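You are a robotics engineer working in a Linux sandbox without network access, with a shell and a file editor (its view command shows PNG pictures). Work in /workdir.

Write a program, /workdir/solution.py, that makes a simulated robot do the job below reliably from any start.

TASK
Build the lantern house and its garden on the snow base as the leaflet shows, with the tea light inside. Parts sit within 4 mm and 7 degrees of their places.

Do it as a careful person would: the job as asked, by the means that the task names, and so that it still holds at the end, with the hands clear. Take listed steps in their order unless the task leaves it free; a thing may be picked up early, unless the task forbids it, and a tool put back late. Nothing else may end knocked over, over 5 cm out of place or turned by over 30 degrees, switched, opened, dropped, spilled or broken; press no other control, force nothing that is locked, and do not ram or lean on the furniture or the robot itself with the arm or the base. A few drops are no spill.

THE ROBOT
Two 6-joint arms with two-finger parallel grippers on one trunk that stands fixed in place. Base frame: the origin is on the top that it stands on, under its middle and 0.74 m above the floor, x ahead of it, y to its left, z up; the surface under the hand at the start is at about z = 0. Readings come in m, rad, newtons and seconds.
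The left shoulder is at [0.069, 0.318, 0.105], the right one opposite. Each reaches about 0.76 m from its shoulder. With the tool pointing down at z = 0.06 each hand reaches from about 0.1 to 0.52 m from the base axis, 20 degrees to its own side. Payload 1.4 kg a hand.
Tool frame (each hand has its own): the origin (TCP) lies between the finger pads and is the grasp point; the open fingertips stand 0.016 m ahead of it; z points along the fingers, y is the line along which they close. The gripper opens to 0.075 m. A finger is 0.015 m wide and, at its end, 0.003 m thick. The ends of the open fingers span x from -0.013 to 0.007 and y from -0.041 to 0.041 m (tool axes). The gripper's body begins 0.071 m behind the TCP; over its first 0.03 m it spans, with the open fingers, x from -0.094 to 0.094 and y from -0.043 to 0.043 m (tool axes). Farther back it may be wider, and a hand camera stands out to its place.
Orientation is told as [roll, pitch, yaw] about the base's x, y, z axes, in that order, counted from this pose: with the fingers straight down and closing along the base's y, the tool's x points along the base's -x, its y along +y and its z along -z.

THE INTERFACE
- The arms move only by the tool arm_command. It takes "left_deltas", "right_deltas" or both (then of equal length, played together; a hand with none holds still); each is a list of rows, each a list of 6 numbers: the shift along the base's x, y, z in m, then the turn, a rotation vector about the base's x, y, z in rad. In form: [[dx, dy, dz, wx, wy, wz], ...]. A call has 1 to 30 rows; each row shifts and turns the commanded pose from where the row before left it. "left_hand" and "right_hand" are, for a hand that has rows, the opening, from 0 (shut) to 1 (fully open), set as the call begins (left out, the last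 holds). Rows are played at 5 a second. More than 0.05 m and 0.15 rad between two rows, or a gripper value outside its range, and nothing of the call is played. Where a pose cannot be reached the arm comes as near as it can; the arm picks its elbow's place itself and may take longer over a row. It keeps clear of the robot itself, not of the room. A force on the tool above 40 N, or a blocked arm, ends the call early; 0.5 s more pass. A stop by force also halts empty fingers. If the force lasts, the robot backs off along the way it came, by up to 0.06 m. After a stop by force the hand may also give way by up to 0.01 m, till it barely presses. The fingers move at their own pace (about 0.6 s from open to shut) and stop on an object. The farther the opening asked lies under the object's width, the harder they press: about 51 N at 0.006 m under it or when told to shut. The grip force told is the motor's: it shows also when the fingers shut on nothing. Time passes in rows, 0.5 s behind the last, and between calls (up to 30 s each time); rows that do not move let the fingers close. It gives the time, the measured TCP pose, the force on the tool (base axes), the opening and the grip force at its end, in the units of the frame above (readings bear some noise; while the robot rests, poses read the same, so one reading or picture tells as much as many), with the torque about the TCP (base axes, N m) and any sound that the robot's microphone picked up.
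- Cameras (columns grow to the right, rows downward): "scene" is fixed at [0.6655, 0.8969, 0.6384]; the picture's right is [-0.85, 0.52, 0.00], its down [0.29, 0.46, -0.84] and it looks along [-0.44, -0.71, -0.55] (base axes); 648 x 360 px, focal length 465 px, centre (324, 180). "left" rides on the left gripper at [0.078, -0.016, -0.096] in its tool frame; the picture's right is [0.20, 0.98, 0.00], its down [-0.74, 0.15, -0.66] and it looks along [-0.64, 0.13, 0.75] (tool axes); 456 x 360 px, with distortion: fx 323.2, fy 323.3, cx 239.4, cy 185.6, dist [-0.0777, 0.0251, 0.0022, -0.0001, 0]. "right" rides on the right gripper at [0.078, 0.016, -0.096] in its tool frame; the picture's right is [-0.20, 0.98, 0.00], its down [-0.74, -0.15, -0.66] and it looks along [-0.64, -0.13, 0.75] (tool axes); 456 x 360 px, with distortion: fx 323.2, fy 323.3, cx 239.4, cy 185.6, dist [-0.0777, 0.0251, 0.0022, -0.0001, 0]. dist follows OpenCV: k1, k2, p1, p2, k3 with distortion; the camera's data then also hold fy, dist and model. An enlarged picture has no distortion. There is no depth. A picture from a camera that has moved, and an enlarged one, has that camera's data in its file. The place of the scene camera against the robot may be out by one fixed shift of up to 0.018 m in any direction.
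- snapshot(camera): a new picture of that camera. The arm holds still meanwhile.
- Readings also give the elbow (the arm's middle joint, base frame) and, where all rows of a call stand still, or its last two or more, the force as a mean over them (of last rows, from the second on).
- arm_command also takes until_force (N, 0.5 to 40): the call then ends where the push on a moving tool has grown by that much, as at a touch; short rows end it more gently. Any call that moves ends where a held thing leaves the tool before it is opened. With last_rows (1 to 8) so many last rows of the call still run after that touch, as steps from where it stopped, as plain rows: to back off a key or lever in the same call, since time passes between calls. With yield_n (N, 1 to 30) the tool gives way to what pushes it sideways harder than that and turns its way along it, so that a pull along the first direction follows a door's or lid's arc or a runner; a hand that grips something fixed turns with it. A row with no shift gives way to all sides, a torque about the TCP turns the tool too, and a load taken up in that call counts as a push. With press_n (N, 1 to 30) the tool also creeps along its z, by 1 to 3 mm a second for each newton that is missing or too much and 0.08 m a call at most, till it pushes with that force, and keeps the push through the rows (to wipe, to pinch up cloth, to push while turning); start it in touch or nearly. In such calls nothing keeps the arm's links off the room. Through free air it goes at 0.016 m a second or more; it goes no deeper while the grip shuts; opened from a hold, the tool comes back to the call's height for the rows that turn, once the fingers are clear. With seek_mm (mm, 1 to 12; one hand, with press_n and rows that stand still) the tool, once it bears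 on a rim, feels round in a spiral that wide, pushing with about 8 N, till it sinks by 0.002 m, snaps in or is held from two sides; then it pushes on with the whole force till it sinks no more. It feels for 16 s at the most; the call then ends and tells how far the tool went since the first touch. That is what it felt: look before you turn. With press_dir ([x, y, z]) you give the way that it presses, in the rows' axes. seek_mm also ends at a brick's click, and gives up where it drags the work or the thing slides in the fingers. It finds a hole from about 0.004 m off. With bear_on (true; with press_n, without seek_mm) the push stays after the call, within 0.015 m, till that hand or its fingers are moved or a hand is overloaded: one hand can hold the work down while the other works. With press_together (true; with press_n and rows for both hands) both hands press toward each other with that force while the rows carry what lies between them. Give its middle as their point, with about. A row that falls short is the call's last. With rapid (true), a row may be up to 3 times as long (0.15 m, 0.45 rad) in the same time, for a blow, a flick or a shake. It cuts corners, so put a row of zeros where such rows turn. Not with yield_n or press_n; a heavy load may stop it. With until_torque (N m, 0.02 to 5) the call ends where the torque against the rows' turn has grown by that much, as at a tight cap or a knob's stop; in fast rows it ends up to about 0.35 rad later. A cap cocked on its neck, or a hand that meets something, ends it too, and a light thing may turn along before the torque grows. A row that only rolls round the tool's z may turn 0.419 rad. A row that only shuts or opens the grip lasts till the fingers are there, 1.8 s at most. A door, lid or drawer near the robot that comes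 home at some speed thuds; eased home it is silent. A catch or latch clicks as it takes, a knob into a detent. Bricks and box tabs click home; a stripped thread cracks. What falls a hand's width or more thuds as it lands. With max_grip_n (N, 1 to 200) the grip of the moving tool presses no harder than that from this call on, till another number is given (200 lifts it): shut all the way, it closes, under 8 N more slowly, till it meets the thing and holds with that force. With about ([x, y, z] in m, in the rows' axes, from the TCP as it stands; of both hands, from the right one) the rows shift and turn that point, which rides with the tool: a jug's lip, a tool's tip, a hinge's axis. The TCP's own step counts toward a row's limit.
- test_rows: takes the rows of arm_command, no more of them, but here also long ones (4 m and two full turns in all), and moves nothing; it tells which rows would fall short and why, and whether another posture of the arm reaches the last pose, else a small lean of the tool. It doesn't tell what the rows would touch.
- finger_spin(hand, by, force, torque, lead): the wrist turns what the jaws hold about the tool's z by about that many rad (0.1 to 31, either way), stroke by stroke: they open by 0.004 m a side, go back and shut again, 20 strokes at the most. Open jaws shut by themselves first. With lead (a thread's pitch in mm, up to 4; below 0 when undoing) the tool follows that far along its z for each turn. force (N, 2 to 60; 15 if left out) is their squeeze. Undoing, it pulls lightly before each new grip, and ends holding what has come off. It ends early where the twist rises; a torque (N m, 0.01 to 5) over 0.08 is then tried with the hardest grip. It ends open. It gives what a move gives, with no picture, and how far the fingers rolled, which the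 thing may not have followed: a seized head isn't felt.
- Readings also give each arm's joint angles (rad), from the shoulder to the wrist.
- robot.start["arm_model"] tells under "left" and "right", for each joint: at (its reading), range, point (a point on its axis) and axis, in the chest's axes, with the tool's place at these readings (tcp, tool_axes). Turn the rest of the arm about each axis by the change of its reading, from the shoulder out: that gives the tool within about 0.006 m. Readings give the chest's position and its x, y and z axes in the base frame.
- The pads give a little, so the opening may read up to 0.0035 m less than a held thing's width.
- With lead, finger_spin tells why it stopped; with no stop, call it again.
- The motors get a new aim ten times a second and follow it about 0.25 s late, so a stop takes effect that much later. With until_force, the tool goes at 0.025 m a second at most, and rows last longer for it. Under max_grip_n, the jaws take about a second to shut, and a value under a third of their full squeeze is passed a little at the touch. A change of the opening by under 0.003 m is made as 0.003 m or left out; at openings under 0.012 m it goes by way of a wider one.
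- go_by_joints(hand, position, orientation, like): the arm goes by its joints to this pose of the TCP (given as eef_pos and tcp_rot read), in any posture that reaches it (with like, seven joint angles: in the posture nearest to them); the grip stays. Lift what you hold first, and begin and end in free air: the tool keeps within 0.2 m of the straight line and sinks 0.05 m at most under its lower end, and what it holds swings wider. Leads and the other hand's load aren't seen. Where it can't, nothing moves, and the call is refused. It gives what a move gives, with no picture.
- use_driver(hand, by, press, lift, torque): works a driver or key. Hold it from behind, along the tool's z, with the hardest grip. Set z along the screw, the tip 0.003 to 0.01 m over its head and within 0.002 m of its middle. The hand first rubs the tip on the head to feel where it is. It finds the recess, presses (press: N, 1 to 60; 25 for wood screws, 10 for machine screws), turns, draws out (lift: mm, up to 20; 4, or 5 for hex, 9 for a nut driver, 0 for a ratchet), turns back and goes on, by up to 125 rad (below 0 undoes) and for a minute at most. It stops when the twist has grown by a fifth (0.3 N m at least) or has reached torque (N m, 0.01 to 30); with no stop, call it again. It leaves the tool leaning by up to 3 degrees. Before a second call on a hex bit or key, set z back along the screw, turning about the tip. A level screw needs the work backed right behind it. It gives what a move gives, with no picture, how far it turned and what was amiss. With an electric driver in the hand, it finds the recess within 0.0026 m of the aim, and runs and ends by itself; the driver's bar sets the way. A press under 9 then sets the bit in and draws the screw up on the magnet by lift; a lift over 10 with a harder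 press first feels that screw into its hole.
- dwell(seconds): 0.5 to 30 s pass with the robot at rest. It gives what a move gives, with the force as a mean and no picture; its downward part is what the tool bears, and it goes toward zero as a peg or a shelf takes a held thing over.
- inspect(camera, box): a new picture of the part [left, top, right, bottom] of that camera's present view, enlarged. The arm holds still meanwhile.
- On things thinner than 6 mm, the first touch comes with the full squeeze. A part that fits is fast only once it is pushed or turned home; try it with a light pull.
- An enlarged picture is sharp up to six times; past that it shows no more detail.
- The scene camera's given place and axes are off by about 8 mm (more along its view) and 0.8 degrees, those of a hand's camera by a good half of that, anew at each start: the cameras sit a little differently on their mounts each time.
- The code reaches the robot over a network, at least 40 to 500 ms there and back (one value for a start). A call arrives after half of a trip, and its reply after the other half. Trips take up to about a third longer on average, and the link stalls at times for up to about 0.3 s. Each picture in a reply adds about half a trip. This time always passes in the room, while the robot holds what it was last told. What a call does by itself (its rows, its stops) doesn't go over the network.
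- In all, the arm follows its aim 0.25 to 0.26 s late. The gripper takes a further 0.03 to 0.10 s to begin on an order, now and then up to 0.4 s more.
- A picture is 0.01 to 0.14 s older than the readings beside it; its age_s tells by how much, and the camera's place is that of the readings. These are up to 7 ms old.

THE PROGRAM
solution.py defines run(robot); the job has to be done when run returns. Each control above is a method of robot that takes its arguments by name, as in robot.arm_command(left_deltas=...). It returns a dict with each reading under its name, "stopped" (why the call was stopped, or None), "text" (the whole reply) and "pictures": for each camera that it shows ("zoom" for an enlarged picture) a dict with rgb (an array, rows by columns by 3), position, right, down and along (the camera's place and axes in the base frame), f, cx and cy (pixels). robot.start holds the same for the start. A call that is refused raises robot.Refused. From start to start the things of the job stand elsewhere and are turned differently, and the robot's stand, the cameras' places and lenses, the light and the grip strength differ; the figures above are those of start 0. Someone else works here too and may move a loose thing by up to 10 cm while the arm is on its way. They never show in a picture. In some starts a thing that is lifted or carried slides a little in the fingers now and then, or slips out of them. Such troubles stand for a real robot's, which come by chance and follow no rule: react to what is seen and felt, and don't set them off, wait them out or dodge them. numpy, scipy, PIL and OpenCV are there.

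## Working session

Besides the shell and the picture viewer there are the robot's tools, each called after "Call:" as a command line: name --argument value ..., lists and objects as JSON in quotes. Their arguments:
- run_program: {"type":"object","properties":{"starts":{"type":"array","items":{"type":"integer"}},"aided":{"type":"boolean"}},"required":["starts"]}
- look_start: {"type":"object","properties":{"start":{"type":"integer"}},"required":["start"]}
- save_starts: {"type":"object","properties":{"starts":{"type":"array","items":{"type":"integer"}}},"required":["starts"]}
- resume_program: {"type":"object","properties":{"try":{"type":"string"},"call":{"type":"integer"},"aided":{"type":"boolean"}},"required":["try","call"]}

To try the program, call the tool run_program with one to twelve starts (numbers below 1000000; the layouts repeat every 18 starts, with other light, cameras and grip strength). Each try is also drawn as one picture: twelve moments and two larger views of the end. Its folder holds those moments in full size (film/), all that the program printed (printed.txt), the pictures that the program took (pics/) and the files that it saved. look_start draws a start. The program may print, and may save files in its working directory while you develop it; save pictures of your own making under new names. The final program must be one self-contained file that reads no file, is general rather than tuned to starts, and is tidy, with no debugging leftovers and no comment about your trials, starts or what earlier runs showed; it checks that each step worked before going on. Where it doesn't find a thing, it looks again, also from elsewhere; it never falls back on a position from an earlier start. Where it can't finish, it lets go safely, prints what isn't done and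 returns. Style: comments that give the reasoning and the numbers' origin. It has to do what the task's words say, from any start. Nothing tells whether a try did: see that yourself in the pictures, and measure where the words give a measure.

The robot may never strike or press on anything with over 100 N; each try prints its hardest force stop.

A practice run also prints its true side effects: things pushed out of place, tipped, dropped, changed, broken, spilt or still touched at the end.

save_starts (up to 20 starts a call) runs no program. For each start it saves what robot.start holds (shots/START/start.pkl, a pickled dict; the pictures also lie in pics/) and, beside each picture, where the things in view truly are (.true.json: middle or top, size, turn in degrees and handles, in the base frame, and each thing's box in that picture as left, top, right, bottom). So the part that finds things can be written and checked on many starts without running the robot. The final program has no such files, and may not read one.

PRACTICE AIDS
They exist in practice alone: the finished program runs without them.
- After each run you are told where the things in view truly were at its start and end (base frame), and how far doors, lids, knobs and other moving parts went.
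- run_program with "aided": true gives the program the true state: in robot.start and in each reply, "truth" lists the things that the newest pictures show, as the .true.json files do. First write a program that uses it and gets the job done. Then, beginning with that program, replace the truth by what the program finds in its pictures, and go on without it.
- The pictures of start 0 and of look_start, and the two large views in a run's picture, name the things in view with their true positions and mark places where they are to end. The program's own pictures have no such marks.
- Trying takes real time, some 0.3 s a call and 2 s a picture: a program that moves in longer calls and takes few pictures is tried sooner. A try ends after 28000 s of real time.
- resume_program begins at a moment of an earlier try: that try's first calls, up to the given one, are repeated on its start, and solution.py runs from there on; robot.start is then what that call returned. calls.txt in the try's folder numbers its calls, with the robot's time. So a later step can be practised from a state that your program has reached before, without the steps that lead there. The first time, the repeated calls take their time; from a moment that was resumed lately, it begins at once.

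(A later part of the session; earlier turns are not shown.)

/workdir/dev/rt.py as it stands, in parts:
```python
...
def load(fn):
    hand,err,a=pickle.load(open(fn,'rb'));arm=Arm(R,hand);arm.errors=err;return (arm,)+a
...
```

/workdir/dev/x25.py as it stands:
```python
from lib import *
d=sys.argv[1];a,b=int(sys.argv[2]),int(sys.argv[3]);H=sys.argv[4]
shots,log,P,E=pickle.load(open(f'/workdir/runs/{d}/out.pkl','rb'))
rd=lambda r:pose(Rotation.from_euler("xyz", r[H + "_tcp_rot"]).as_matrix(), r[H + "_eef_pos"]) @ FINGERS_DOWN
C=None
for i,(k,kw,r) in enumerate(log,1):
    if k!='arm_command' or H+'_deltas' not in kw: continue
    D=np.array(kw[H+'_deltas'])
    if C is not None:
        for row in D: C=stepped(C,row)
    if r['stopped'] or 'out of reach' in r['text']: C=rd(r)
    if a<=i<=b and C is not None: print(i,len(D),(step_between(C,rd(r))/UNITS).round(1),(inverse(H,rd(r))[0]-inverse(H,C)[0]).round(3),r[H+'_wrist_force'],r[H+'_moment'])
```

```bash
cd /workdir; cat src/f_arm.py; cd dev; OMP_NUM_THREADS=1 python x25.py 040_start90 338 347 right | cut -c1-200
```

```text
# ---------------------------------------------------------------- an arm as it truly stands
# The motors read each joint a few degrees off, shoulder and elbow sag with reach, and the camera sits a little off
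# its mount. These fourteen errors are fitted to pictures of the fingers and of the base.

USUAL_ERRORS = np.r_[np.zeros(6), 0.04, 0.03, np.zeros(6)]
ERROR_SPREAD = np.r_[[2.2 * DEG] * 6, 0.015, 0.015, [4 * MM] * 3, [0.4 * DEG] * 3]
PLAY = np.r_[[0.6 * MM] * 3, [0.15 * DEG] * 3]           # what such a fit leaves unexplained at the camera


def camera_pose(data):
    return pose(rot(rotvec(np.stack([data["right"], data["down"], data["along"]], 1))), data["position"])


def joint_errors(errors, q):
    """True joint angles less their readings."""
    elbow, wrist = (x[..., None] for x in hand_reach(q))
    return errors[:6] + (elbow + wrist) * errors[6] * np.eye(6)[1] + wrist * errors[7] * np.eye(6)[2]


class Sighting:
    """Where a camera saw the base from joint readings q or, without q, its own fingers."""

    def __init__(self, arm, picture, fit, q=None):
        self.arm, self.q, self.seen = arm, q, inv(picture.pose) @ fit.pose
        play = np.diag(PLAY ** 2) * (0.01 if q is None else 1)
        spread = np.linalg.inv(fit.information + np.diag(ERROR_SPREAD[8:] ** -2) / 100) + play
        self.weight = np.linalg.inv(np.linalg.cholesky(spread))

    def miss(self, errors, base):
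        mount = self.arm.nominal_mount @ stepped(np.eye(4), errors[8:])
        tool = base if self.q is None else forward(self.arm.hand, self.q + joint_errors(errors, self.q))
        return self.weight @ step_between(np.eye(4), inv(tool @ mount) @ base @ inv(self.seen))


def calibrate(arms, sightings, base):
    """Fit the arms' errors to the sightings. Gives the pose of the base, which lies flat on the table."""
    def misses(x):
        errors = {arm: USUAL_ERRORS + ERROR_SPREAD * e for arm, e in zip(arms, x[3:].reshape(len(arms), -1))}
        T = standing(x[0] / 100, x[1] / 100, 0, x[2] / 30)
        each = [s.miss(errors[s.arm], T) for s in sightings]
        return np.concatenate([x[3:]] + [miss / (1 + miss @ miss / 40) ** 0.25 for miss in each])

    first = np.r_[100 * base[:2, 3], 30 * yaw_of(base), *[(arm.errors - USUAL_ERRORS) / ERROR_SPREAD for arm in arms]]
    x = least_squares(misses, first, xtol=1e-4, ftol=1e-4).x
    for arm, e in zip(arms, x[3:].reshape(len(arms), -1)):
        arm.errors = USUAL_ERRORS + ERROR_SPREAD * e
    return standing(x[0] / 100, x[1] / 100, 0, x[2] / 30)


def rocking(poses, point, angles):
    """The tool pose(s), rocked about one point of the tool by these angles (mrad) in ever other directions.

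    Friction holds each joint up to 6 mrad short of its command. Rocking keeps all of them moving, and as it dies away
    it leaves them about in the middle of that band."""
    phases = 2.4 * np.arange(len(angles))
    turns = np.array(angles)[:, None] / 1000 * np.stack([np.cos(phases), np.sin(phases), 0.6 * np.cos(1.3 * phases)], 1)
    return stepped(poses @ pose(p=point), np.c_[0 * turns, turns]) @ pose(p=-point)


class Trouble(Exception):
    """A step did not work out."""


class Arm:
    """One arm. Poses and joint angles are the true ones, as far as they are known, unless they are called readings."""

    def __init__(self, robot, hand):
        self.robot, self.hand = robot, hand
        self.errors, self.doubt = USUAL_ERRORS, 0.025     # doubt: how far the hand may be from where it is thought
        self.load, self.load_width, self.slipped = None, 0, False
        self.trail = []                                   # recent postures: the way into a tight spot is also a way out
        self.refused = []                                 # postures that the robot found too near its own body
        self.read(robot.start)
        self.command, self.trim = self.reading, np.zeros(6)
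        self.lens = Lens(robot.start["pictures"][hand])
        self.nominal_mount = inv(self.reading) @ camera_pose(robot.start["pictures"][hand])

    def read(self, reply):
        R = Rotation.from_euler("xyz", reply[self.hand + "_tcp_rot"]).as_matrix()
        self.reading = pose(R, reply[self.hand + "_eef_pos"]) @ FINGERS_DOWN
        self.gap, self.force = reply[self.hand + "_finger_gap"], np.array(reply[self.hand + "_wrist_force"])

    def joints_at(self, reading):
        q = inverse(self.hand, reading)[0]
        return q + joint_errors(self.errors, q)

    def readings_of(self, q):
        return q - joint_errors(self.errors, q - joint_errors(self.errors, q))

    @property
    def q(self):
        return self.joints_at(self.reading)

    @property
    def pose(self):
        return forward(self.hand, self.q)

    @property
    def mount(self):
        return self.nominal_mount @ stepped(np.eye(4), self.errors[8:])

    def reach(self, T):
        """Joint angles for tool poses, and how far they stay from their ends, be it truly or as read."""
        q, room = inverse(self.hand, T)
        return q, np.minimum(room, joint_room(self.readings_of(q)))

    def send(self, commands, **options):
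        """Play the commanded poses, which are readings. The robot takes rows to four decimals, so each row makes up for
        the rounding of the one before."""
        rows, passed = [], []
        for goal in commands:
            for command in line(self.command, goal, 0.045, 0.14):
                rows.append(step_between(self.command, command).round(4).tolist())
                self.command = stepped(self.command, rows[-1])
                passed.append(command)
        for first in range(0, len(rows), 30):
            reply = self.robot.arm_command(**{self.hand + "_deltas": rows[first:first + 30]}, **options)
            self.read(reply)
            short = re.search(r"out of reach.*\(row (\d+): ([^;)]*)", reply["text"])
            if short and "body" in short[2]:
                self.refused.append(self.joints_at(passed[first + int(short[1]) - 1]))
            if reply["stopped"] or "out of reach" in reply["text"]:
                self.command, self.slipped = self.reading, "left the tool" in reply["text"]
                raise Trouble(f"the {self.hand} arm stopped: {reply['stopped'] or 'a pose was out of reach'}")

    def play(self, path, rest=1):
        """Go through the joint angles, one row for each, and stand still for `rest` rows.

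        Near its own body the robot bends rows without a word and counts on from there. In free air that shows as a miss
        beyond what sag and friction leave."""
        self.trim, self.trail = np.zeros(6), [*self.trail, *path[::3]][-20:]
        self.send(forward(self.hand, self.readings_of(np.array([*path] + [path[-1]] * rest))))
        if rest and not alike(self.command, self.reading, 7 * MM, 1.5 * DEG):
            print("  resync", (step_between(self.command, self.reading) / UNITS).round(1))
            self.command = self.reading

    def aim(self, T):
        """The reading(s) at which the tool has pose(s) T."""
        return forward(self.hand, self.readings_of(inverse(self.hand, T)[0]))

    def follow(self, poses, stride=0.008):
        """Move the tool straight to the first of the poses, and on through the others, one row for each."""
        commands = stepped(self.aim(np.array(poses)), self.trim)
        self.send([*line(self.command, commands[0], stride, 5 * stride), *commands[1:]])

    def settle(self, T, point, within):
        """Ask again, allowing for what is missing, till this point of the tool is where it should be. Gives the miss.

        The hand sags by 3 mm at most; with twice that, something is in its way."""
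        for _ in range(4):
            self.follow(rocking(T, point, (18, 15, 12, 9, 6, 3, 0, 0)))
            miss = norm(apply(T, point[None]) - apply(self.pose, point[None]))[0]
            if not within < miss < 6 * MM:
                break
            self.trim += 0.7 * step_between(self.reading, self.aim(T))
        return miss

    def downward(self, point):
        """How the command has to move, for each metre that it sinks, so that this point of the tool pushes straight down.

        The three big joints are equally stiff springs (80 N m a radian), and they give more readily one way than another."""
        levers = (apply(forward(self.hand, self.q + 1e-4 * np.eye(6)[:3]), point[None]) - apply(self.pose, point[None]))[:, 0]
        give = levers[:, 2] @ levers
        return -give / give[2]

    def set_gap(self, gap, rows=2, **options):
        self.send([self.command] * rows, **{self.hand + "_hand": float(np.clip(gap / FULL_GAP, 0, 1))}, **options)

    def blind(self, gap, lens):
        """The pixels that the gripper covers."""
        return lens.cover([apply(inv(self.mount), lump) for lump in gripper_lumps(gap)], round(lens.focal[0] / 160))

    def look(self, middle=None, radius=None):
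        """A picture. If what lies within a radius about a place would fill less than half of it, that part enlarged."""
        size, half = self.lens.size, np.inf
        if radius:
            seen = apply(inv(self.pose @ self.mount), middle[None])[0]
            half = max(self.lens.focal[1] * radius / seen[2], size[1] / 12)
        if half < size[1] / 3:
            centre = np.clip(self.lens.pixels(seen), half, size - half)
            box = np.r_[centre - half, centre + half].astype(int).tolist()
            shot = Shot(self, self.robot.inspect(camera=self.hand, box=box)["pictures"]["zoom"])
        else:
            shot = Shot(self, self.robot.snapshot(camera=self.hand)["pictures"][self.hand])
        self.reading = shot.reading
        return shot

    def cargo(self):
        return self.load and (self.load.body, self.load.on_host)

    def holds(self, width):
        """The pads give by up to 3.5 mm."""
        return max(width - 5 * MM, 0.7 * MM) < self.gap < width + 3 * MM

    def balls(self, q, gap, load=None):
        """Centres and radii of the balls of the links, then the gripper, then a load: (body, pose in the tool)."""
        in_tool = tool_balls(self.hand, gap)
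        if load:
            skin = load[0].skin[::len(load[0].skin) // 250 + 1, 0]
            in_tool = np.vstack([in_tool, np.insert(apply(load[1], skin), 3, 0, 1)])
        groups = LINK_BALLS + (in_tool,)
        centres = [apply(T, balls[:, :3]) for T, balls in zip(link_frames(self.hand, q), groups)]
        return np.concatenate(centres, -2), np.concatenate([balls[:, 3] for balls in groups])

    def lumps(self):
        centres, radii = self.balls(self.q, self.gap)
        cube = np.stack(combinations(*[[-0.8, 0.8]] * 3), 1)
        return list(centres[:LINK_COUNT, None] + radii[:LINK_COUNT, None, None] * cube)

    def as_obstacles(self, margin, q=None):
        centres, radii = self.balls(self.q if q is None else q, self.gap)
        return [(Balls(centres[k], radii[k]), np.eye(4), margin) for k in (slice(LINK_COUNT), slice(LINK_COUNT, None))]


class Shot(Picture):
    """A picture from a hand's camera."""

    def __init__(self, arm, data):
        super().__init__(data, None)
        self.arm, self.gap = arm, arm.gap
        self.reading = camera_pose(data) @ inv(arm.nominal_mount)
        self.locate()

    def locate(self):
        self.q = self.arm.joints_at(self.reading)
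        self.pose = forward(self.arm.hand, self.q) @ self.arm.mount
        self.blind = self.arm.blind(self.gap, self.lens)

    def sight_fingers(self):
        """The camera may sit up to 9 mm off, which is more than a finger's thickness, so the fit starts from many places."""
        fingers, tool = finger_lines(self.gap), forward(self.arm.hand, self.q)
        self.blind = 0 * self.blind
        starts = self.pose @ shift(*combinations(*[np.linspace(-7, 7, 5) * MM] * 2)) @ inv(self.pose) @ tool
        fits = [Fit(fingers, tool, [self], ERROR_SPREAD[8:], self.pose, (10, 8, 5, 3, 3), start=T) for T in starts]
        fit = max(fits, key=lambda fit: fit.count)
        return [Sighting(self.arm, self, fit)] if fit.support > 0.4 else []
```

```bash
cd /workdir; cat src/d_kit.py; ls runs/040_start90 runs/040_start90/pics | tail -20
```

```text
# ---------------------------------------------------------------- the kit
# Sizes are in mm, measured by fitting each shape to close pictures of the part; the places are the leaflet's.
# A part's origin is the middle of its foot. The base's x runs to the right and its y away from the garden path.

BASE_TOP, TAB, PEG_DEPTH = 20, 9.5, 10
WELL, WELL_RADIUS, WELL_DEPTH = (-5, 15), 19.7, 7
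SLOTS = {"left wall": (-47.5, 15, 90), "right wall": (37.5, 15, 90), "red gable": (-5, -27, 0),
         "white gable": (-5, 57, 0), "fence": (-78, -66, 0)}
HOLES = {"star": (-98, -18), "small tree": (95, 50), "tall tree": (-98, 45), "snowman": (92, -40)}
RACK_SLOTS = {"white gable": 105, "red gable": 50, "right wall": -5, "left wall": -60, "fence": -115}
BLOCK_TOP = 16
STAR_HOLE = (35, 0)


def spot(x, y, z, yaw=0):
    return standing(x * MM, y * MM, z * MM, yaw * DEG)


def cut(x, y, length, width, top, paint):
    """The rim of a rectangular opening in a top face."""
    return Mark([(u, v, top) for u, v in rectangle(x - length / 2, x + length / 2, y - width / 2, y + width / 2)[::-1]], EZ, paint)


def bore(x, y, radius, top, paint):
    return Mark([(u, v, top) for u, v in arc(radius, x, y, 360, 20, 18)], EZ, paint)


def ball(radius, z):
    return turned(arc(radius, 0, z, -80, 80, 17))


def peg(top):
    return turned([(3, 0), (4, 1), (4, top)], WOOD)


def plate(right_half, paint, *windows):
    """A plate on its tab. Heights count from the shoulder; the windows are printed on both faces."""
    pieces = [Solid(mirrored([(x, z + TAB) for x, z in right_half]), 5, paint),
              Solid(mirrored([(23.7, 0), (24.9, 1.2), (24.9, TAB + 1)]), 4.6, BIRCH)]
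    for x0, x1, z0, z1 in windows:
        for s in (1, -1):
            pieces.append(Mark([(s * x, -s * 2.5, z + TAB) for x, z in rectangle(x0, x1, z0, z1)[::-1]], -s * EY, paint))
    return pieces


def base_body():
    slots = [cut(x, y, *((5.4, 50.4) if yaw else (50.4, 5.4)), BASE_TOP, WHITE) for x, y, yaw in SLOTS.values()]
    holes = [bore(x, y, 4.25, BASE_TOP, WHITE) for x, y in HOLES.values()]
    path = cut(-5, -57.5, 28, 51, BASE_TOP, WHITE)
    slab = Solid(rectangle(-130, 130, 2.5, BASE_TOP), 170)  # it stands on low feet
    return Body(slab, bore(*WELL, WELL_RADIUS, BASE_TOP, WHITE), path, *slots, *holes)


def fence_body():
    pickets = [p for x in (30, 15, 0) for p in ((x + 4, 8), (x + 4, 30.5), (x, 35), (x - 4, 30.5), (x - 4, 8))]
    return Body(*plate([(36, 0), (36, 8)] + pickets[:-2], WOOD), Solid(rectangle(-36, 36, 18.5 + TAB, 24.3 + TAB), 4, WOOD))


def roof_body():
    """The ridge runs along x."""
    slopes = Solid([(0, 57.6), (57.5, 0), (60, 2.6), (0, 62.6), (-60, 2.6), (-57.5, 0)], 110, SLATE, spot(0, 0, 0, 90))
    return Body(slopes, Solid(rectangle(-55, 55, 59, 79), 18), bore(0, 0, 4.3, 79, WHITE))


def star_body():
    points = [arc((18, 7.9)[k % 2], 0, 95, 90 + 36 * k, 0, 1)[0] for k in range(10)]
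    return Body(peg(89), Solid(points, 9, GOLD))


def snowman_body():
    """He looks along -y."""
    nose = turned([(2.2, 12), (0.3, 22)], ORANGE, spot(0, 0, 54.1) @ turn(0, np.pi / 2))
    return Body(peg(11), ball(18, 27.8), ball(13, 54.1), rod(11.4, 42.6, 45.7, BLUE),
                turned([(3, 66), (3, 74.5), (1.5, 76)], WOOD), nose)


# Points of the snowman's nose, eyes and buttons, and their paints.
FACE = np.array([(0, -y, 54.1) for y in range(14, 20)]
                + [(4.7, -12, 58.5), (-4.7, -12, 58.5), (0, -16.7, 20), (0, -18.6, 27), (0, -17.6, 33.8)]) * MM
FACE_PAINTS = np.array([ORANGE] * 6 + [BLACK] * 5)


def leaflet_body():
    """The board leans back from y = -96 at its foot to y = 96 at its top."""
    return Body(Solid([(-96.5, 2), (-93, 0), (96.5, 263), (93, 265)], 420, WHITE, turn(2, np.pi / 2)))


class Seat:
    """A place for a part on a host (None for the table). A tab or peg sinks into it by `depth`; with none, the part is
    only laid there. It comes down off the place by `aside` (the host's axes), clear of its neighbours."""

    def __init__(self, host, on_host, depth=0, aside=(0, 0, 0)):
        self.host, self.on_host, self.depth, self.own_aside = host, on_host, depth * MM, np.array(aside) * MM

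    @property
    def pose(self):
        return self.on_host if self.host is None else self.host.pose @ self.on_host

    @property
    def aside(self):
        return self.pose[:3, :3] @ self.own_aside


class Thing:
    """Something on the table. Its pose is kept against its `host`: the thing or the arm that bears it, if any."""

    def __init__(self, name, body, turns=1, rests=(0,), grips=(), guises=None):
        self.name, self.body, self.grips = name, body, grips
        self.squeeze = 15 if name == "tea light" else 40  # newtons; its shell is thin plastic, and all else is wood
        self.printed, self.flat = name in ("leaflet", *SLOTS), name in ("star", *SLOTS)
        self.turns, self.guises = (turn(2, np.arange(n) * 2 * np.pi / n) for n in (turns, guises or turns))
        self.has_face = len(self.turns) < len(self.guises)
        self.rests = np.array([shift(z=-apply(T, body.edges[:, 0])[:, 2].min(initial=0)) @ T for T in turn(0, np.array(rests) * DEG)])
        self.host, self.on_host, self.lost = None, None, False
        self.home, self.spares, self.target = None, [], None   # its seat in the leaflet, others that fit it, the next one

    @property
    def pose(self):
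        return self.on_host if self.host is None else self.host.pose @ self.on_host

    @pose.setter
    def pose(self, T):
        self.on_host = T if self.host is None else inv(self.host.pose) @ T

    @property
    def root(self):
        return self.host.root if isinstance(self.host, Thing) else self

    @property
    def placed(self):
        """Whether it has a pose at all, be it only the one where it was last seen."""
        return self.root.on_host is not None

    @property
    def found(self):
        return self.placed and not self.root.lost

    @property
    def at_home(self):
        return self.host is self.home.host and norm(self.miss(self.home)[:3]) < 0.01

    def put(self, host, T):
        self.host, self.lost = host, False
        self.pose = T

    def level(self):
        """Lay a board flat on the table again, after looks that have placed it against one arm's posture."""
        self.pose = standing(*place_of(self.pose)[:2], 0, yaw_of(self.pose))

    def sunk_by(self, T):
        """How far under the table it would reach with this pose. A picture tells a distance only to some millimetres."""
        return -apply(T, self.body.dots)[:, 2].min(initial=0)

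    def lose(self):
        self.put(None, self.pose)
        self.lost = True

    def miss(self, seat):
        """The step from the thing's place on the seat to where its middle is, for the best of its like turns."""
        middle = shift(z=self.body.middle[2])
        steps = step_between(np.eye(4), inv(seat.pose @ self.turns @ middle) @ self.pose @ middle)
        return steps[norm(steps[:, 3:]).argmin()] * [1, 1, 1, 1, 1, len(self.turns) < ROUND]

    def within(self, seat, length, tilt):
        miss = self.miss(seat)
        return norm(miss[:3]) < length and norm(miss[3:5]) < tilt


ROUND = 24                                               # a round part is tried at so many turns about its axis


def grip(z, width, price=0.0, x=0, tips=8, turn_by=0):
    """The fingers close on a point (x, z) of the part, along its y unless turned, and reach `tips` beyond it."""
    return spot(x, 0, z, turn_by), width * MM, tips * MM, price


def kit():
    """The things by name, the parts in the leaflet's order.

    turns: in how many turns about its axis a part is the same. guises: in how many its outline alone is.
    rests: the tilts (degrees) at which it can rest.
    """
    gable = [(45, 0), (45, 65), (0, 110)]
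    wall = Body(*plate([(39, 0), (39, 62.5)], RED, (4.9, 31.4, 20.5, 48.8), (-31.4, -4.9, 20.5, 48.8)))
    tea_light = Body(turned([(18, 0), (19, 1), (19, 18.3), (18, 20)]), turned([(2.8, 20), (4.5, 26), (3.2, 32), (0.5, 38)], AMBER))
    small_tree = [(16.5, 20), (16.5, 23), (9.9, 38.3), (13.1, 38.3), (5.9, 55.4), (8.5, 55.4), (1.1, 75)]
    tall_tree = [(22, 20), (22, 25), (13.3, 50), (17.5, 50), (7.85, 78), (11.3, 78), (1, 110)]
    tab_grip = grip(1.5, 49.8, 2, tips=2.5, turn_by=90)        # for a plate that lies flat
    corner_grip = grip(12, 5, 3, 27)                           # for one that has fallen and leans on something
    wall_grips = [grip(52, 5), grip(52, 5, 2, 27), corner_grip, tab_grip]
    gable_grips = [grip(95, 5), grip(78, 5, 0.2), grip(62, 5, 0.5, 25), corner_grip, tab_grip]
    things = [
        Thing("base", base_body(), guises=2),
        Thing("leaflet", leaflet_body()),
        Thing("rack", Body(block(110, 270, BLOCK_TOP, BEECH), *(cut(0, y, 50.4, 5.4, BLOCK_TOP, BEECH) for y in RACK_SLOTS.values()))),
        Thing("garden block", Body(block(115, 210, BLOCK_TOP, BEECH))),
        Thing("tea light", tea_light, ROUND, (0, 90), [grip(16, 38, tips=5)]),
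        Thing("left wall", wall, 2, (0, 90), wall_grips),
        Thing("right wall", wall, 2, (0, 90), wall_grips),
        Thing("red gable", Body(*plate(gable, RED, (-15.2, 15.2, 0.5, 47.5), (-13.2, 13.2, 55.7, 84))), 2, (0, 90), gable_grips),
        Thing("white gable", Body(*plate(gable, WHITE, (-15.2, 15.2, 33.7, 66))), 2, (0, 90), gable_grips),
        Thing("roof", roof_body(), 2, (0,), [grip(72, 18)]),
        Thing("chimney", Body(peg(11.5), rod(8.5, 11.5, 39, ORANGE), rod(10.4, 39, 42.5)), ROUND, (0, 86, 180),
              [grip(40.5, 20.8), grip(17, 17, 3, tips=5), grip(5, 8, 3, tips=4)]),
        # A tree is held by its widest rim. Higher up, the fingertips may wedge on the cone below and press it down.
        # One that lies in a tight corner can be fetched out by its peg.
        Thing("tall tree", Body(peg(20), turned(tall_tree, DARK_GREEN)), ROUND, (0, 100),
              [grip(23, 44, tips=5), grip(50, 35, 5, tips=4), grip(9, 8, 2, tips=6)]),
        Thing("small tree", Body(peg(20), turned(small_tree, LIGHT_GREEN)), ROUND, (0, 102),
              [grip(22, 33, tips=5), grip(38.5, 26.2, 6, tips=3), grip(9, 8, 2, tips=6)]),
        Thing("star", star_body(), 2, (0, 90),
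              [grip(95, 9), grip(60, 8, 1), *(grip(z, 8, 1.5, tips=4, turn_by=90) for z in (20, 45))]),
        Thing("snowman", snowman_body(), 1, (0, 102), [grip(27.8, 36, tips=7), grip(54.1, 26, 2.5, tips=5)], guises=ROUND),
        Thing("fence", fence_body(), 2, (0, 90), [grip(32, 5), grip(32, 5, 0.5, 15), grip(32, 5, 1, 28), tab_grip]),
        Thing("hat", Body(turned([(13.5, 0), (13.5, 3), (9.5, 3), (9.5, 18)], BLACK)), ROUND, (0, 105, 180),
              [grip(14, 19, tips=7), grip(1.5, 27, 5, tips=4)]),
    ]
    things = {thing.name: thing for thing in things}
    base, holes = things["base"], []
    for name, (x, y, yaw) in SLOTS.items():
        thing, outward = things[name], {"red gable": -8, "white gable": 8}.get(name, 0)
        thing.home = Seat(base, spot(x, y, BASE_TOP - TAB, yaw), TAB, (0, outward, 0))
        thing.host, thing.on_host = things["rack"], spot(0, RACK_SLOTS[name], BLOCK_TOP - TAB)
        thing.spares = [Seat(thing.host, spot(0, y, BLOCK_TOP - TAB), TAB) for y in RACK_SLOTS.values()]
    for name, (x, y) in HOLES.items():
        things[name].home = Seat(base, spot(x, y, BASE_TOP - PEG_DEPTH), PEG_DEPTH)
        holes.append(things[name].home)
    for name in (*HOLES, "chimney"):
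        things[name].spares = [Seat(base, hole.on_host, PEG_DEPTH) for hole in holes]
    # The gripper is just as wide as the way past the star, so the fence goes in leaning away by half its slot's play.
    things["fence"].home.on_host = things["fence"].home.on_host @ turn(0, 2.5 * DEG)
    things["tea light"].home = Seat(base, spot(*WELL, BASE_TOP - WELL_DEPTH), WELL_DEPTH)
    things["roof"].home = Seat(base, spot(*WELL, 73, 90), 7)   # blocks under its slopes sink between the gables
    things["chimney"].home = Seat(things["roof"], spot(0, 0, 67.5), 11.5)
    things["hat"].home = Seat(things["snowman"], spot(0, 0, 67), 9)
    things["star"].host, things["star"].on_host = things["garden block"], spot(*STAR_HOLE, BLOCK_TOP - PEG_DEPTH)
    return things
360_right.json
360_right.png
363_right.json
363_right.png
369_right.json
369_right.png
371_right.json
371_right.png
375_right.json
375_right.png
376_zoom.json
376_zoom.png
383_right.json
383_right.png
384_zoom.json
384_zoom.png
388_right.json
388_right.png
389_zoom.json
389_zoom.png
```

```bash
cd /workdir; cat dev/x25.py; tail -14 runs/040_start90/calls.txt | cut -c1-250; ls runs/040_start90/film; cd dev; python - <<'E'
import pickle,numpy as np
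np.set_printoptions(precision=4,suppress=True,linewidth=200)
d=pickle.load(open('../runs/040_start90/out.pkl','rb'))
for i,(k,kw,r) in enumerate(d[1]):
    if i>=334 and k=='arm_command':
        rows=np.array(kw.get('right_deltas',[[0]*6]))
        print(i+1,k,len(rows),rows.sum(0),{a:b for a,b in kw.items() if 'deltas' not in a},r['right_eef_pos'],r['right_tcp_rot'],r['right_finger_gap'],r['right_wrist_force'])
        print('      ',[(x['name'],x['centre'],x['tilt']) for x in r.get('truth',[]) if x['name'] in('grey roof','orange chimney')])
    elif i>=334: print(i+1,k,[(x['name'],x['centre'],x['tilt']) for x in r.get('truth',[]) if x['name'] in('grey roof','orange chimney')])
E
```

```text
from lib import *
d=sys.argv[1];a,b=int(sys.argv[2]),int(sys.argv[3]);H=sys.argv[4]
shots,log,P,E=pickle.load(open(f'/workdir/runs/{d}/out.pkl','rb'))
rd=lambda r:pose(Rotation.from_euler("xyz", r[H + "_tcp_rot"]).as_matrix(), r[H + "_eef_pos"]) @ FINGERS_DOWN
C=None
for i,(k,kw,r) in enumerate(log,1):
    if k!='arm_command' or H+'_deltas' not in kw: continue
    D=np.array(kw[H+'_deltas'])
    if C is not None:
        for row in D: C=stepped(C,row)
    if r['stopped'] or 'out of reach' in r['text']: C=rd(r)
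    if a<=i<=b and C is not None: print(i,len(D),(step_between(C,rd(r))/UNITS).round(1),(inverse(H,rd(r))[0]-inverse(H,C)[0]).round(3),r[H+'_wrist_force'],r[H+'_moment'])
334 839.2 s arm_command
335 841.4 s arm_command
336 843.6 s arm_command
337 845.7 s arm_command
338 847.9 s arm_command
339 848.0 s snapshot
340 848.0 s inspect
341 853.3 s arm_command
342 855.5 s arm_command
343 857.6 s arm_command
344 857.7 s snapshot
345 857.8 s inspect
346 860.6 s arm_command
347 861.9 s arm_command
00_0s.png
01_30s.png
02_65s.png
03_95s.png
04_159s.png
05_218s.png
06_293s.png
07_371s.png
08_462s.png
09_579s.png
10_718s.png
11_862s.png
335 arm_command 8 [ 0.      0.      0.     -0.0001  0.0001  0.0002] {} [0.2729, 0.2906, 0.1996] [0.101, -1.028, 1.117] 0.0191 [0.8, -0.1, 0.6]
       [('grey roof', [0.269, 0.304, 0.113], 0), ('orange chimney', [0.271, 0.303, 0.175], 0)]
336 arm_command 8 [-0.0008  0.0003  0.0013  0.0027 -0.0003  0.0005] {} [0.2714, 0.291, 0.2026] [0.103, -1.033, 1.115] 0.0191 [-0.1, 0.3, 0.1]
       [('grey roof', [0.269, 0.304, 0.113], 0), ('orange chimney', [0.27, 0.303, 0.178], 1)]
337 arm_command 8 [ 0.0004  0.     -0.0007 -0.0009  0.0005  0.0008] {} [0.2718, 0.2911, 0.2] [0.103, -1.03, 1.115] 0.0191 [0.1, 0.4, 0.1]
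       [('grey roof', [0.269, 0.304, 0.113], 0), ('orange chimney', [0.269, 0.304, 0.176], 1)]
338 arm_command 8 [ 0.     -0.      0.001   0.001  -0.0003  0.0007] {} [0.2716, 0.2909, 0.2028] [0.102, -1.032, 1.117] 0.0191 [0.6, -0.1, -0.3]
       [('grey roof', [0.269, 0.304, 0.113], 0), ('orange chimney', [0.269, 0.304, 0.178], 1)]
339 snapshot [('grey roof', [0.269, 0.304, 0.113], 0), ('orange chimney', [0.269, 0.304, 0.178], 1)]
340 inspect [('grey roof', [0.269, 0.304, 0.113], 0), ('orange chimney', [0.269, 0.304, 0.178], 1)]
341 arm_command 16 [ 0.0003 -0.0005 -0.0102 -0.0001 -0.0011 -0.0007] {} [0.2718, 0.2904, 0.1909] [0.098, -1.033, 1.119] 0.0191 [-0.6, -0.3, 0.2]
       [('grey roof', [0.269, 0.304, 0.113], 0), ('orange chimney', [0.269, 0.303, 0.166], 1)]
342 arm_command 8 [ 0.0001  0.0003 -0.0055  0.      0.0001  0.0002] {} [0.2723, 0.2916, 0.1862] [0.105, -1.04, 1.116] 0.0191 [1.0, 1.4, 1.6]
       [('grey roof', [0.27, 0.304, 0.113], 0), ('orange chimney', [0.27, 0.304, 0.162], 1)]
343 arm_command 8 [-0.0001 -0.0002 -0.0045  0.0001  0.0001  0.0002] {} [0.2725, 0.2914, 0.1859] [0.096, -1.045, 1.122] 0.0191 [0.4, 0.5, 0.6]
       [('grey roof', [0.27, 0.305, 0.113], 0), ('orange chimney', [0.27, 0.304, 0.162], 1)]
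344 snapshot [('grey roof', [0.27, 0.305, 0.113], 0), ('orange chimney', [0.27, 0.304, 0.162], 1)]
345 inspect [('grey roof', [0.27, 0.305, 0.113], 0), ('orange chimney', [0.27, 0.304, 0.162], 1)]
346 arm_command 3 [ 0.0005  0.0007  0.0039  0.0112 -0.0092 -0.0021] {} [0.2725, 0.2916, 0.1867] [0.096, -1.045, 1.12] 0.0191 [-0.8, -3.7, -0.8]
       [('grey roof', [0.27, 0.305, 0.113], 0), ('orange chimney', [0.27, 0.304, 0.163], 1)]
347 arm_command 3 [0. 0. 0. 0. 0. 0.] {'right_hand': 0.4373333333333334} [0.2726, 0.2915, 0.1871] [0.096, -1.047, 1.12] 0.0331 [0.0, 0.0, -0.3]
       [('grey roof', [0.276, 0.31, 0.113], 0), ('orange chimney', [0.271, 0.31, 0.168], 16)]
```

View /workdir/runs/040_start90/film.png

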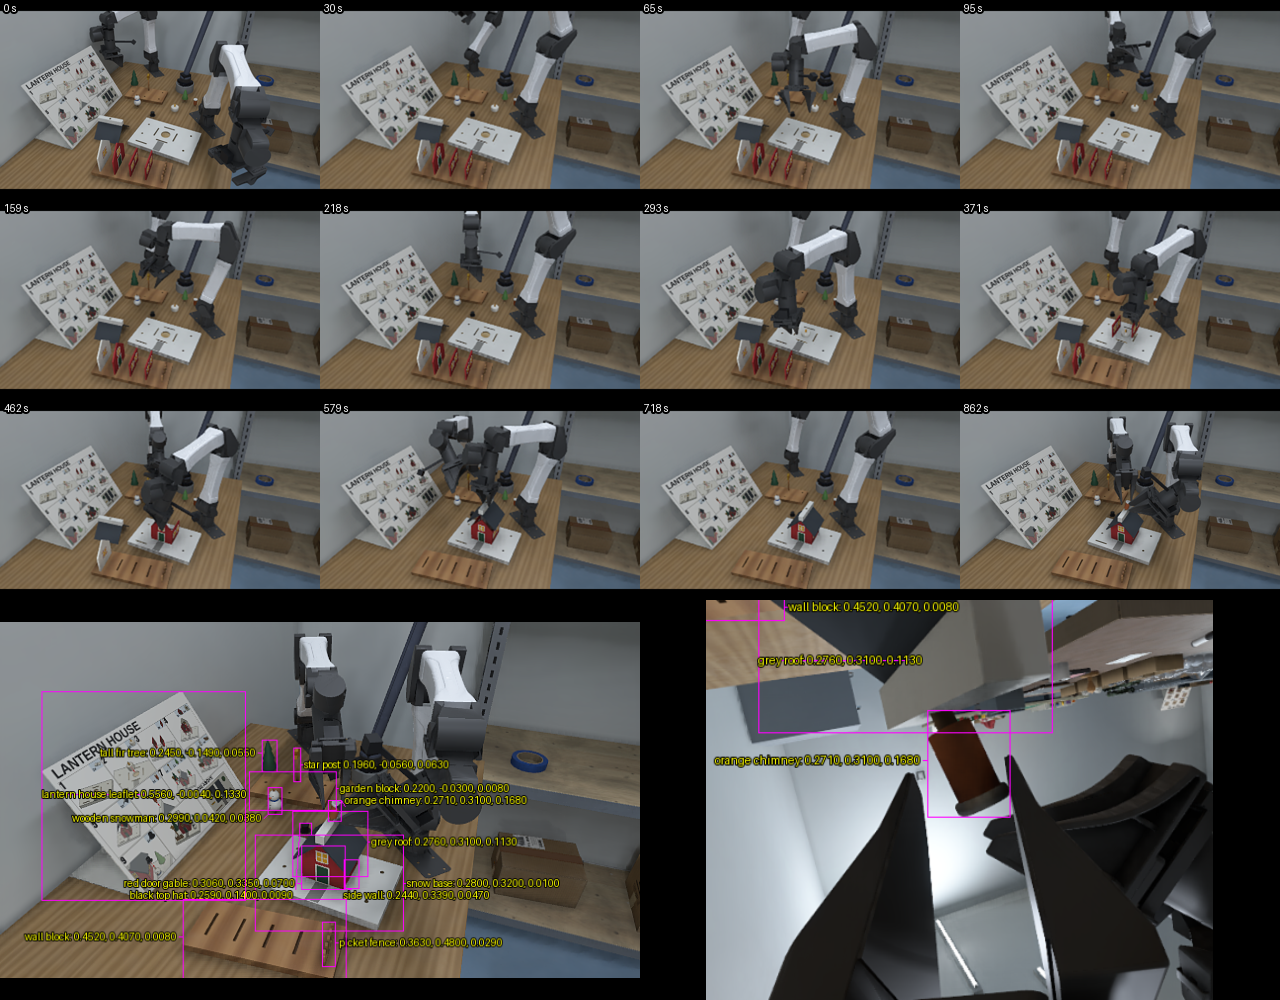

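```bash
cd /workdir; ls runs/040_start90/pics | tail -8; python - <<'E'
from PIL import Image
a=Image.open('runs/040_start90/pics/388_right.png');b=Image.open('runs/040_start90/pics/389_zoom.png');c=Image.open('runs/040_start90/film/11_862s.png')
print(a.size,b.size,c.size)
c=c.crop((250,120,480,300)).resize((920,720),Image.LANCZOS)
W=Image.new('RGB',(1400,760));W.paste(a,(0,0));W.paste(b.resize((400,400)),(0,360));W.paste(c,(470,0));W.save('/tmp/m0.png')
E
```

```text
383_right.json
383_right.png
384_zoom.json
384_zoom.png
388_right.json
388_right.png
389_zoom.json
389_zoom.png
(456, 360) (456, 360) (640, 400)
```

View /tmp/m0.png

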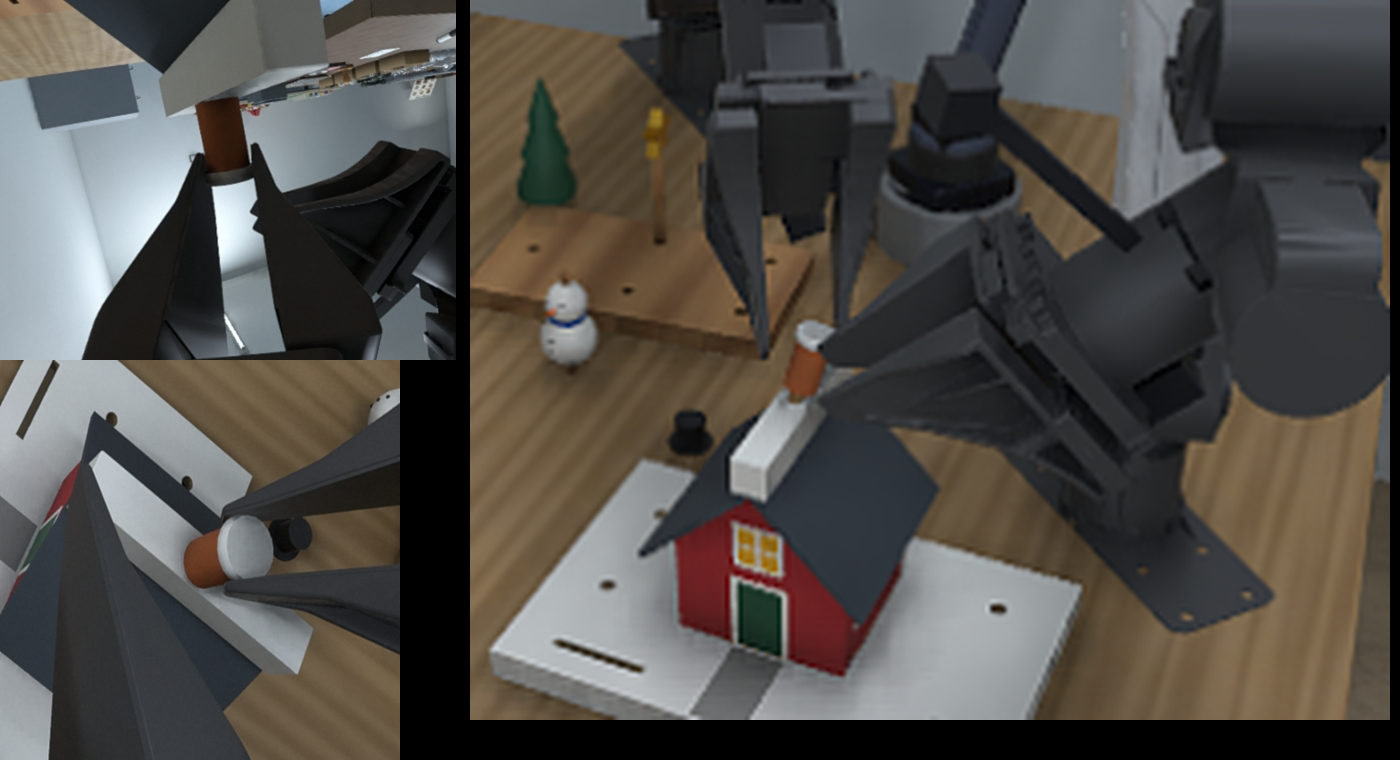

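```bash
cd /workdir; cat src/i_grasp.py src/d_tool.py
```

```text
# ---------------------------------------------------------------- how to hold a part

LEANS = np.r_[-170:-60:10, -60:60:5, 60:181:10] * DEG     # about the closing line; below 0 the camera sinks
SPARE = 0.012                                            # the fingers open this much wider than the part
BACK = 0.05                                              # the hand comes in, and leaves, along the fingers from this far
LIFT, HOVER = 0.013, 0.028                               # over its seat, a part is clear of it; and it is carried
RELAY = 6                                                # the price of taking a part anew on its way
MEETING_ROOM = [0.15, -0.25, 0.18], [0.55, 0.25, 0.4]    # the corners of the space in which a part changes hands


def shortfall(value, least, enough):
    """A price that is nil from `enough` on, 1 at `least` and endless below."""
    return np.where(value < least, np.inf, np.clip((enough - value) / (enough - least), 0, 1) ** 2)


def cheapest(prices, count):
    """The indices of so many of the lowest prices that are not endless."""
    return zip(*np.unravel_index(np.argsort(prices, None)[:min(count, np.isfinite(prices).sum())], prices.shape))


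def eased(arm, tools, most):
    """These poses, leant outward by up to `most` where the wrist would otherwise be near its stop."""
    axis = np.cross(unit((place_of(tools) - arm_foot(arm.hand)) * LEVEL), EZ)
    options = np.stack([stepped(tools, np.concatenate([0 * axis, share * most * axis], -1)) for share in (0, 0.3, 0.6, 1)])
    best = np.minimum(arm.reach(options)[1], 0.15).argmax(0)
    return np.take_along_axis(options, np.array(best)[None, ..., None, None], 0)[0]


def backed(arm, tools, share=1.0):
    return eased(arm, tools @ shift(z=-share * BACK), share * 0.25)


def raised(arm, tools, aside=np.zeros(3)):
    return eased(arm, pose(p=aside + HOVER * EZ) @ tools, 0.1)


class Holds:
    """The ways in which an arm can hold a thing: tool poses in the thing's frame, by grip and lean, and by turn."""

    def __init__(self, arm, thing, obstacles):
        self.arm, self.thing, self.obstacles, self.known = arm, thing, obstacles, {}
        frames, self.widths, tips, price = (np.repeat(x, len(LEANS), 0) for x in zip(*thing.grips))
        leans = np.tile(LEANS, len(thing.grips))
        self.tools = thing.guises @ (frames @ turn(1, leans) @ FINGERS_DOWN @ pose(p=tips[:, None] * EZ - FINGERTIP))[:, None]
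        self.prices = np.zeros(self.tools.shape[:2])
        for k, width in enumerate(self.widths):
            balls = tool_balls(arm.hand, width + 2 * MM)
            free = clearance(apply(self.tools[k], balls[:, :3]), balls[:, 3], [(thing.body, np.eye(4), 0)])
            foot = place_of(inv(self.tools[k, 0] @ arm.mount))
            self.prices[k] = price[k] + shortfall(free, 0.3 * MM, 0.6 * MM) + (np.arctan2(norm(foot[:2]), foot[2]) / 0.5) ** 2

    def taking(self):
        """The price of taking the thing with each hold. A poor hold matters less here than in leaving it."""
        T = shift(z=self.thing.sunk_by(self.thing.pose)) @ self.thing.pose
        return station_prices(self.arm, self.thing, T, T @ self.tools, self.widths, 0.5 * self.prices, self.obstacles, np.zeros(3))

    def leaving(self, seat):
        """The price of leaving the thing on the seat with each hold, in the best of its turns. The camera should see it."""
        if seat not in self.known:
            T = seat.pose
            prices = station_prices(self.arm, self.thing, T, T @ self.tools, self.widths, 1.5 * self.prices, self.obstacles, seat.aside)
            eyes = place_of(T @ self.tools @ self.arm.mount)[np.isfinite(prices)]
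            prices[np.isfinite(prices)] += 3 * hidden(eyes, apply(T, self.thing.body.middle[None]) + 0 * eyes, self.obstacles)
            self.known[seat] = np.min([np.roll(prices, k, 1) + price for k, price in enumerate(turning_prices(self.thing, seat))], 0)
        return self.known[seat]

    def beside(self, prices, giver, hold, width):
        """Add to the lowest of these prices what it costs to come in beside the giver's gripper, shut or open, in this hold."""
        gripper = np.vstack([tool_balls(giver.hand, width + more) for more in (0, SPARE)])
        gripper = [(Balls(gripper[:, :3], gripper[:, 3]), hold, 0)]
        totals = np.full_like(prices, np.inf)
        for k in cheapest(prices, 500):
            if prices[k] < totals.min() + 2:
                balls = tool_balls(self.arm.hand, self.widths[k[0]] + SPARE)
                free = clearance(apply(self.tools[k] @ shift(z=np.linspace(0, -BACK, 3)), balls[:, :3]), balls[:, 3], gripper)
                totals[k] = prices[k] + 8 * shortfall(free.min(), 3 * MM, 0.02)
        return totals

    def passing(self, prices, other, onward):
        """Add what it costs to pass the thing to the other arm and go on from there. That takes long to work out, so it is
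        done for the cheapest hold with each grip and with the camera on either side."""
        totals, kinds = np.full_like(prices, np.inf), np.arange(len(prices))[:, None] // (len(LEANS) // 2)
        for kind in np.unique(kinds):
            for k in cheapest(np.where(kinds == kind, prices, np.inf), 1):
                totals[k] = prices[k] + other.beside(onward, self.arm, self.tools[k], self.widths[k[0]]).min()
        return totals


def station_prices(arm, thing, T, tools, widths, prices, obstacles, aside):
    """Add to these prices what it costs to take the thing from pose T with each tool pose, or to leave it there."""
    reach = norm((place_of(tools) - arm_foot(arm.hand))[..., :2])
    prices = prices + (np.pi - tilt_of(tools)) ** 2 + (reach / 0.55) ** 4
    rooms, free = np.ones_like(prices), np.ones_like(prices)
    itself = [(thing.body, T, -4 * MM)]
    for way, more in ((lambda x: x, []), (lambda x: shift(z=LIFT) @ x, []), (lambda x: raised(arm, x, aside), []),
                      (lambda x: backed(arm, x, 0.5), itself), (lambda x: backed(arm, x), itself)):
        for width in np.unique(widths):
            k = np.nonzero(np.isfinite(prices) & (rooms > 0.04) & (free > 2 * MM) & (widths == width)[:, None])
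            if len(k[0]):
                q, room = arm.reach(way(tools[k]))
                rooms[k] = np.minimum(rooms[k], room)
                have, low = gaps(arm, q, obstacles + more, width + SPARE)
                upright = tilt_of(tools[k]) > 174 * DEG      # such fingers may touch the table
                free[k] = np.min([free[k], have.min(1), low + 4 * MM * upright], 0)
    return prices + 3 * shortfall(rooms, 0.04, 0.3) + 4 * shortfall(free, 2 * MM, 0.01)


def turning_prices(thing, seat):
    """What it costs to leave a thing on the seat in each of its guises: one that looks the wrong way is taken once more."""
    angle = np.abs(yaw_of(thing.guises))
    return np.where(angle > 1e-3, 8 + 3 * angle, 0) * (thing.has_face and seat is thing.home)


def meeting(giver, taker, hold):
    """Joint angles at which one arm can hold out its load and the other take it with this hold, or None.

    Few poses suit both wrists, so the best of many are shaken about and sifted again."""
    grips = {giver: inv(giver.arm.load.on_host), taker: hold}
    T = pose(Rotation.random(20000, RANDOM).as_matrix(), RANDOM.uniform(*MEETING_ROOM, (20000, 3)))
    for size in (0.3, 0.2, 0.1, 0):
        room = np.min([each.arm.reach(T @ grip @ shift(z=-back))[1] for each, grip in grips.items() for back in (0, BACK)], 0)
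        order = np.argsort((np.pi - tilt_of(T @ hold)) ** 2 + 5 * T[:, 2, 3] - 15 * np.minimum(room, 0.3))[:500]
        T = np.repeat(T[order], 10, 0) if size else T[order[room[order] > 0.1]]
        T = stepped(T, RANDOM.normal(size=(len(T), 6)) * size * np.repeat([0.2, 1], 3))
        T[:, :3, 3] = np.clip(place_of(T), *MEETING_ROOM)
    postures = [each.arm.reach(T @ grip)[0] for each, grip in grips.items()]
    free = np.min([gaps(each.arm, q, each.obstacles, FULL_GAP, each.arm.cargo())[0].min(1) for each, q in zip(grips, postures)], 0)
    for giving, taking in zip(*(q[free > TRAVEL_GAP] for q in postures)):
        (a, a_radii), (b, b_radii) = giver.arm.balls(giving, FULL_GAP), taker.arm.balls(taking, FULL_GAP)
        apart = cdist(a, b) - a_radii[:, None] - b_radii
        if min(apart[:LINK_COUNT].min(), apart[:, :LINK_COUNT].min()) > 0.03:
            print("  meet", len(T), (free > TRAVEL_GAP).sum(), place_of(forward(giver.arm.hand, giving)).round(2), joint_room(np.array([giving, taking])).round(2))
            return giving
    print("  meet", len(T), (free > TRAVEL_GAP).sum())


# ---------------------------------------------------------------- the gripper and the links
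# A finger (mm, tool frame), measured in side views of the gripper. One edge runs straight along x = 6; the columns
# give z, the x of the slanted edge and the thickness.

FINGER = np.array([(16, -5.3, 2.6), (0, -19.5, 5.4), (-9.6, -29, 7.2), (-30, -49, 14.8), (-40, -60, 20),
                   (-58, -93, 28), (-70, -93, 30)]) * MM
FINGER_EDGE = 6 * MM
FINGERTIP = np.array([-1.5, 0, 16]) * MM                 # the middle of the pads, drawn out to the tips' level


def finger_balls():
    """Balls (x, y, z, radius) that fill the finger at +y when it is shut."""
    balls = []
    for z in np.array([14.5, 9, 2, -6, -15, -25, -36, -48, -60]) * MM:
        radius = np.interp(-z, -FINGER[:, 0], FINGER[:, 2]) / 2
        far = np.interp(radius / 2 - z, -FINGER[:, 0], FINGER[:, 1])
        count = int(np.ceil((FINGER_EDGE - far - 2 * radius) / max(0.006, 1.3 * radius))) + 1
        balls += [(x, radius, z, radius) for x in np.linspace(far + radius, FINGER_EDGE - radius, count)]
    return np.array(balls)


FINGER_BALLS = finger_balls()
# The fingers' carriages reach across the gap between them, from 62 mm behind the TCP on.
PALM_BALLS = np.array([(x, y, -0.074, 0.012) for x in np.linspace(-0.083, -0.007, 6) for y in np.linspace(-0.033, 0.033, 5)]
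                      + [(0.004, y, -0.067, 0.007) for y in np.linspace(-0.024, 0.024, 9)]
                      + [(-0.044, 0, z, 0.032) for z in (-0.112, -0.14, -0.17)] + [(-0.083, 0, -0.1, 0.018)])
LINK_BALLS = (np.array([(0, 0, z, 0.045) for z in np.linspace(0.05, UPPER_ARM, 5)]),
              np.array([(x, 0, 0.06, 0.045) for x in np.linspace(0.03, FOREARM[0], 6)]),
              np.array([(0, 0, 0.035, 0.04), (0.045, 0, 0, 0.04), (0.045, 0, 0.035, 0.035)]))
LINK_COUNT = sum(map(len, LINK_BALLS))


def tool_balls(hand, gap):
    """Balls that fill the gripper with its fingers `gap` apart, and the camera on its stalk."""
    finger = FINGER_BALLS + [0, gap / 2, 0, 0]
    stalk = np.linspace([-0.01, 0, -0.12, 0.008], [0.065, -0.014 * SIDE[hand], -0.11, 0.008], 7)
    camera = [(0.084, -0.018 * SIDE[hand], -0.108, 0.019)]
    return np.vstack([finger, finger * [1, -1, 1, 1], PALM_BALLS, stalk, camera])


def finger_lines(gap):
    """The edges of both fingers that the hand's own camera sees against the table."""
    z, far, thickness = FINGER[:4].T
    outer = np.stack([0 * z + FINGER_EDGE, gap / 2 + thickness, z], 1)[::-1]
    inner = np.stack([far, 0 * z + gap / 2, z], 1)
    tip = [(FINGER_EDGE, gap / 2, z[0])]
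    marks = []
    for s in (1, -1):
        marks.append(Mark((np.vstack([outer, tip]) * [1, s, 1] / MM)[::s], EX, BLACK, closed=False))
        marks.append(Mark((np.vstack([tip, inner]) * [1, s, 1] / MM)[::s], -s * EY, BLACK, closed=False))
    return Body(*marks)


def gripper_lumps(gap):
    """Corners of convex lumps that together cover what the camera sees of its own gripper."""
    rings = [[(x, gap / 2 + y, z) for x in (FINGER_EDGE, far) for y in (0, thickness)] for z, far, thickness in FINGER]
    lumps = [np.array(a + b) * [1, s, 1] for a, b in zip(rings, rings[1:]) for s in (1, -1)]
    return lumps + [np.stack(combinations([-0.094, 0.006], [-0.046, 0.046], [-0.062, -0.08]), 1)]
```

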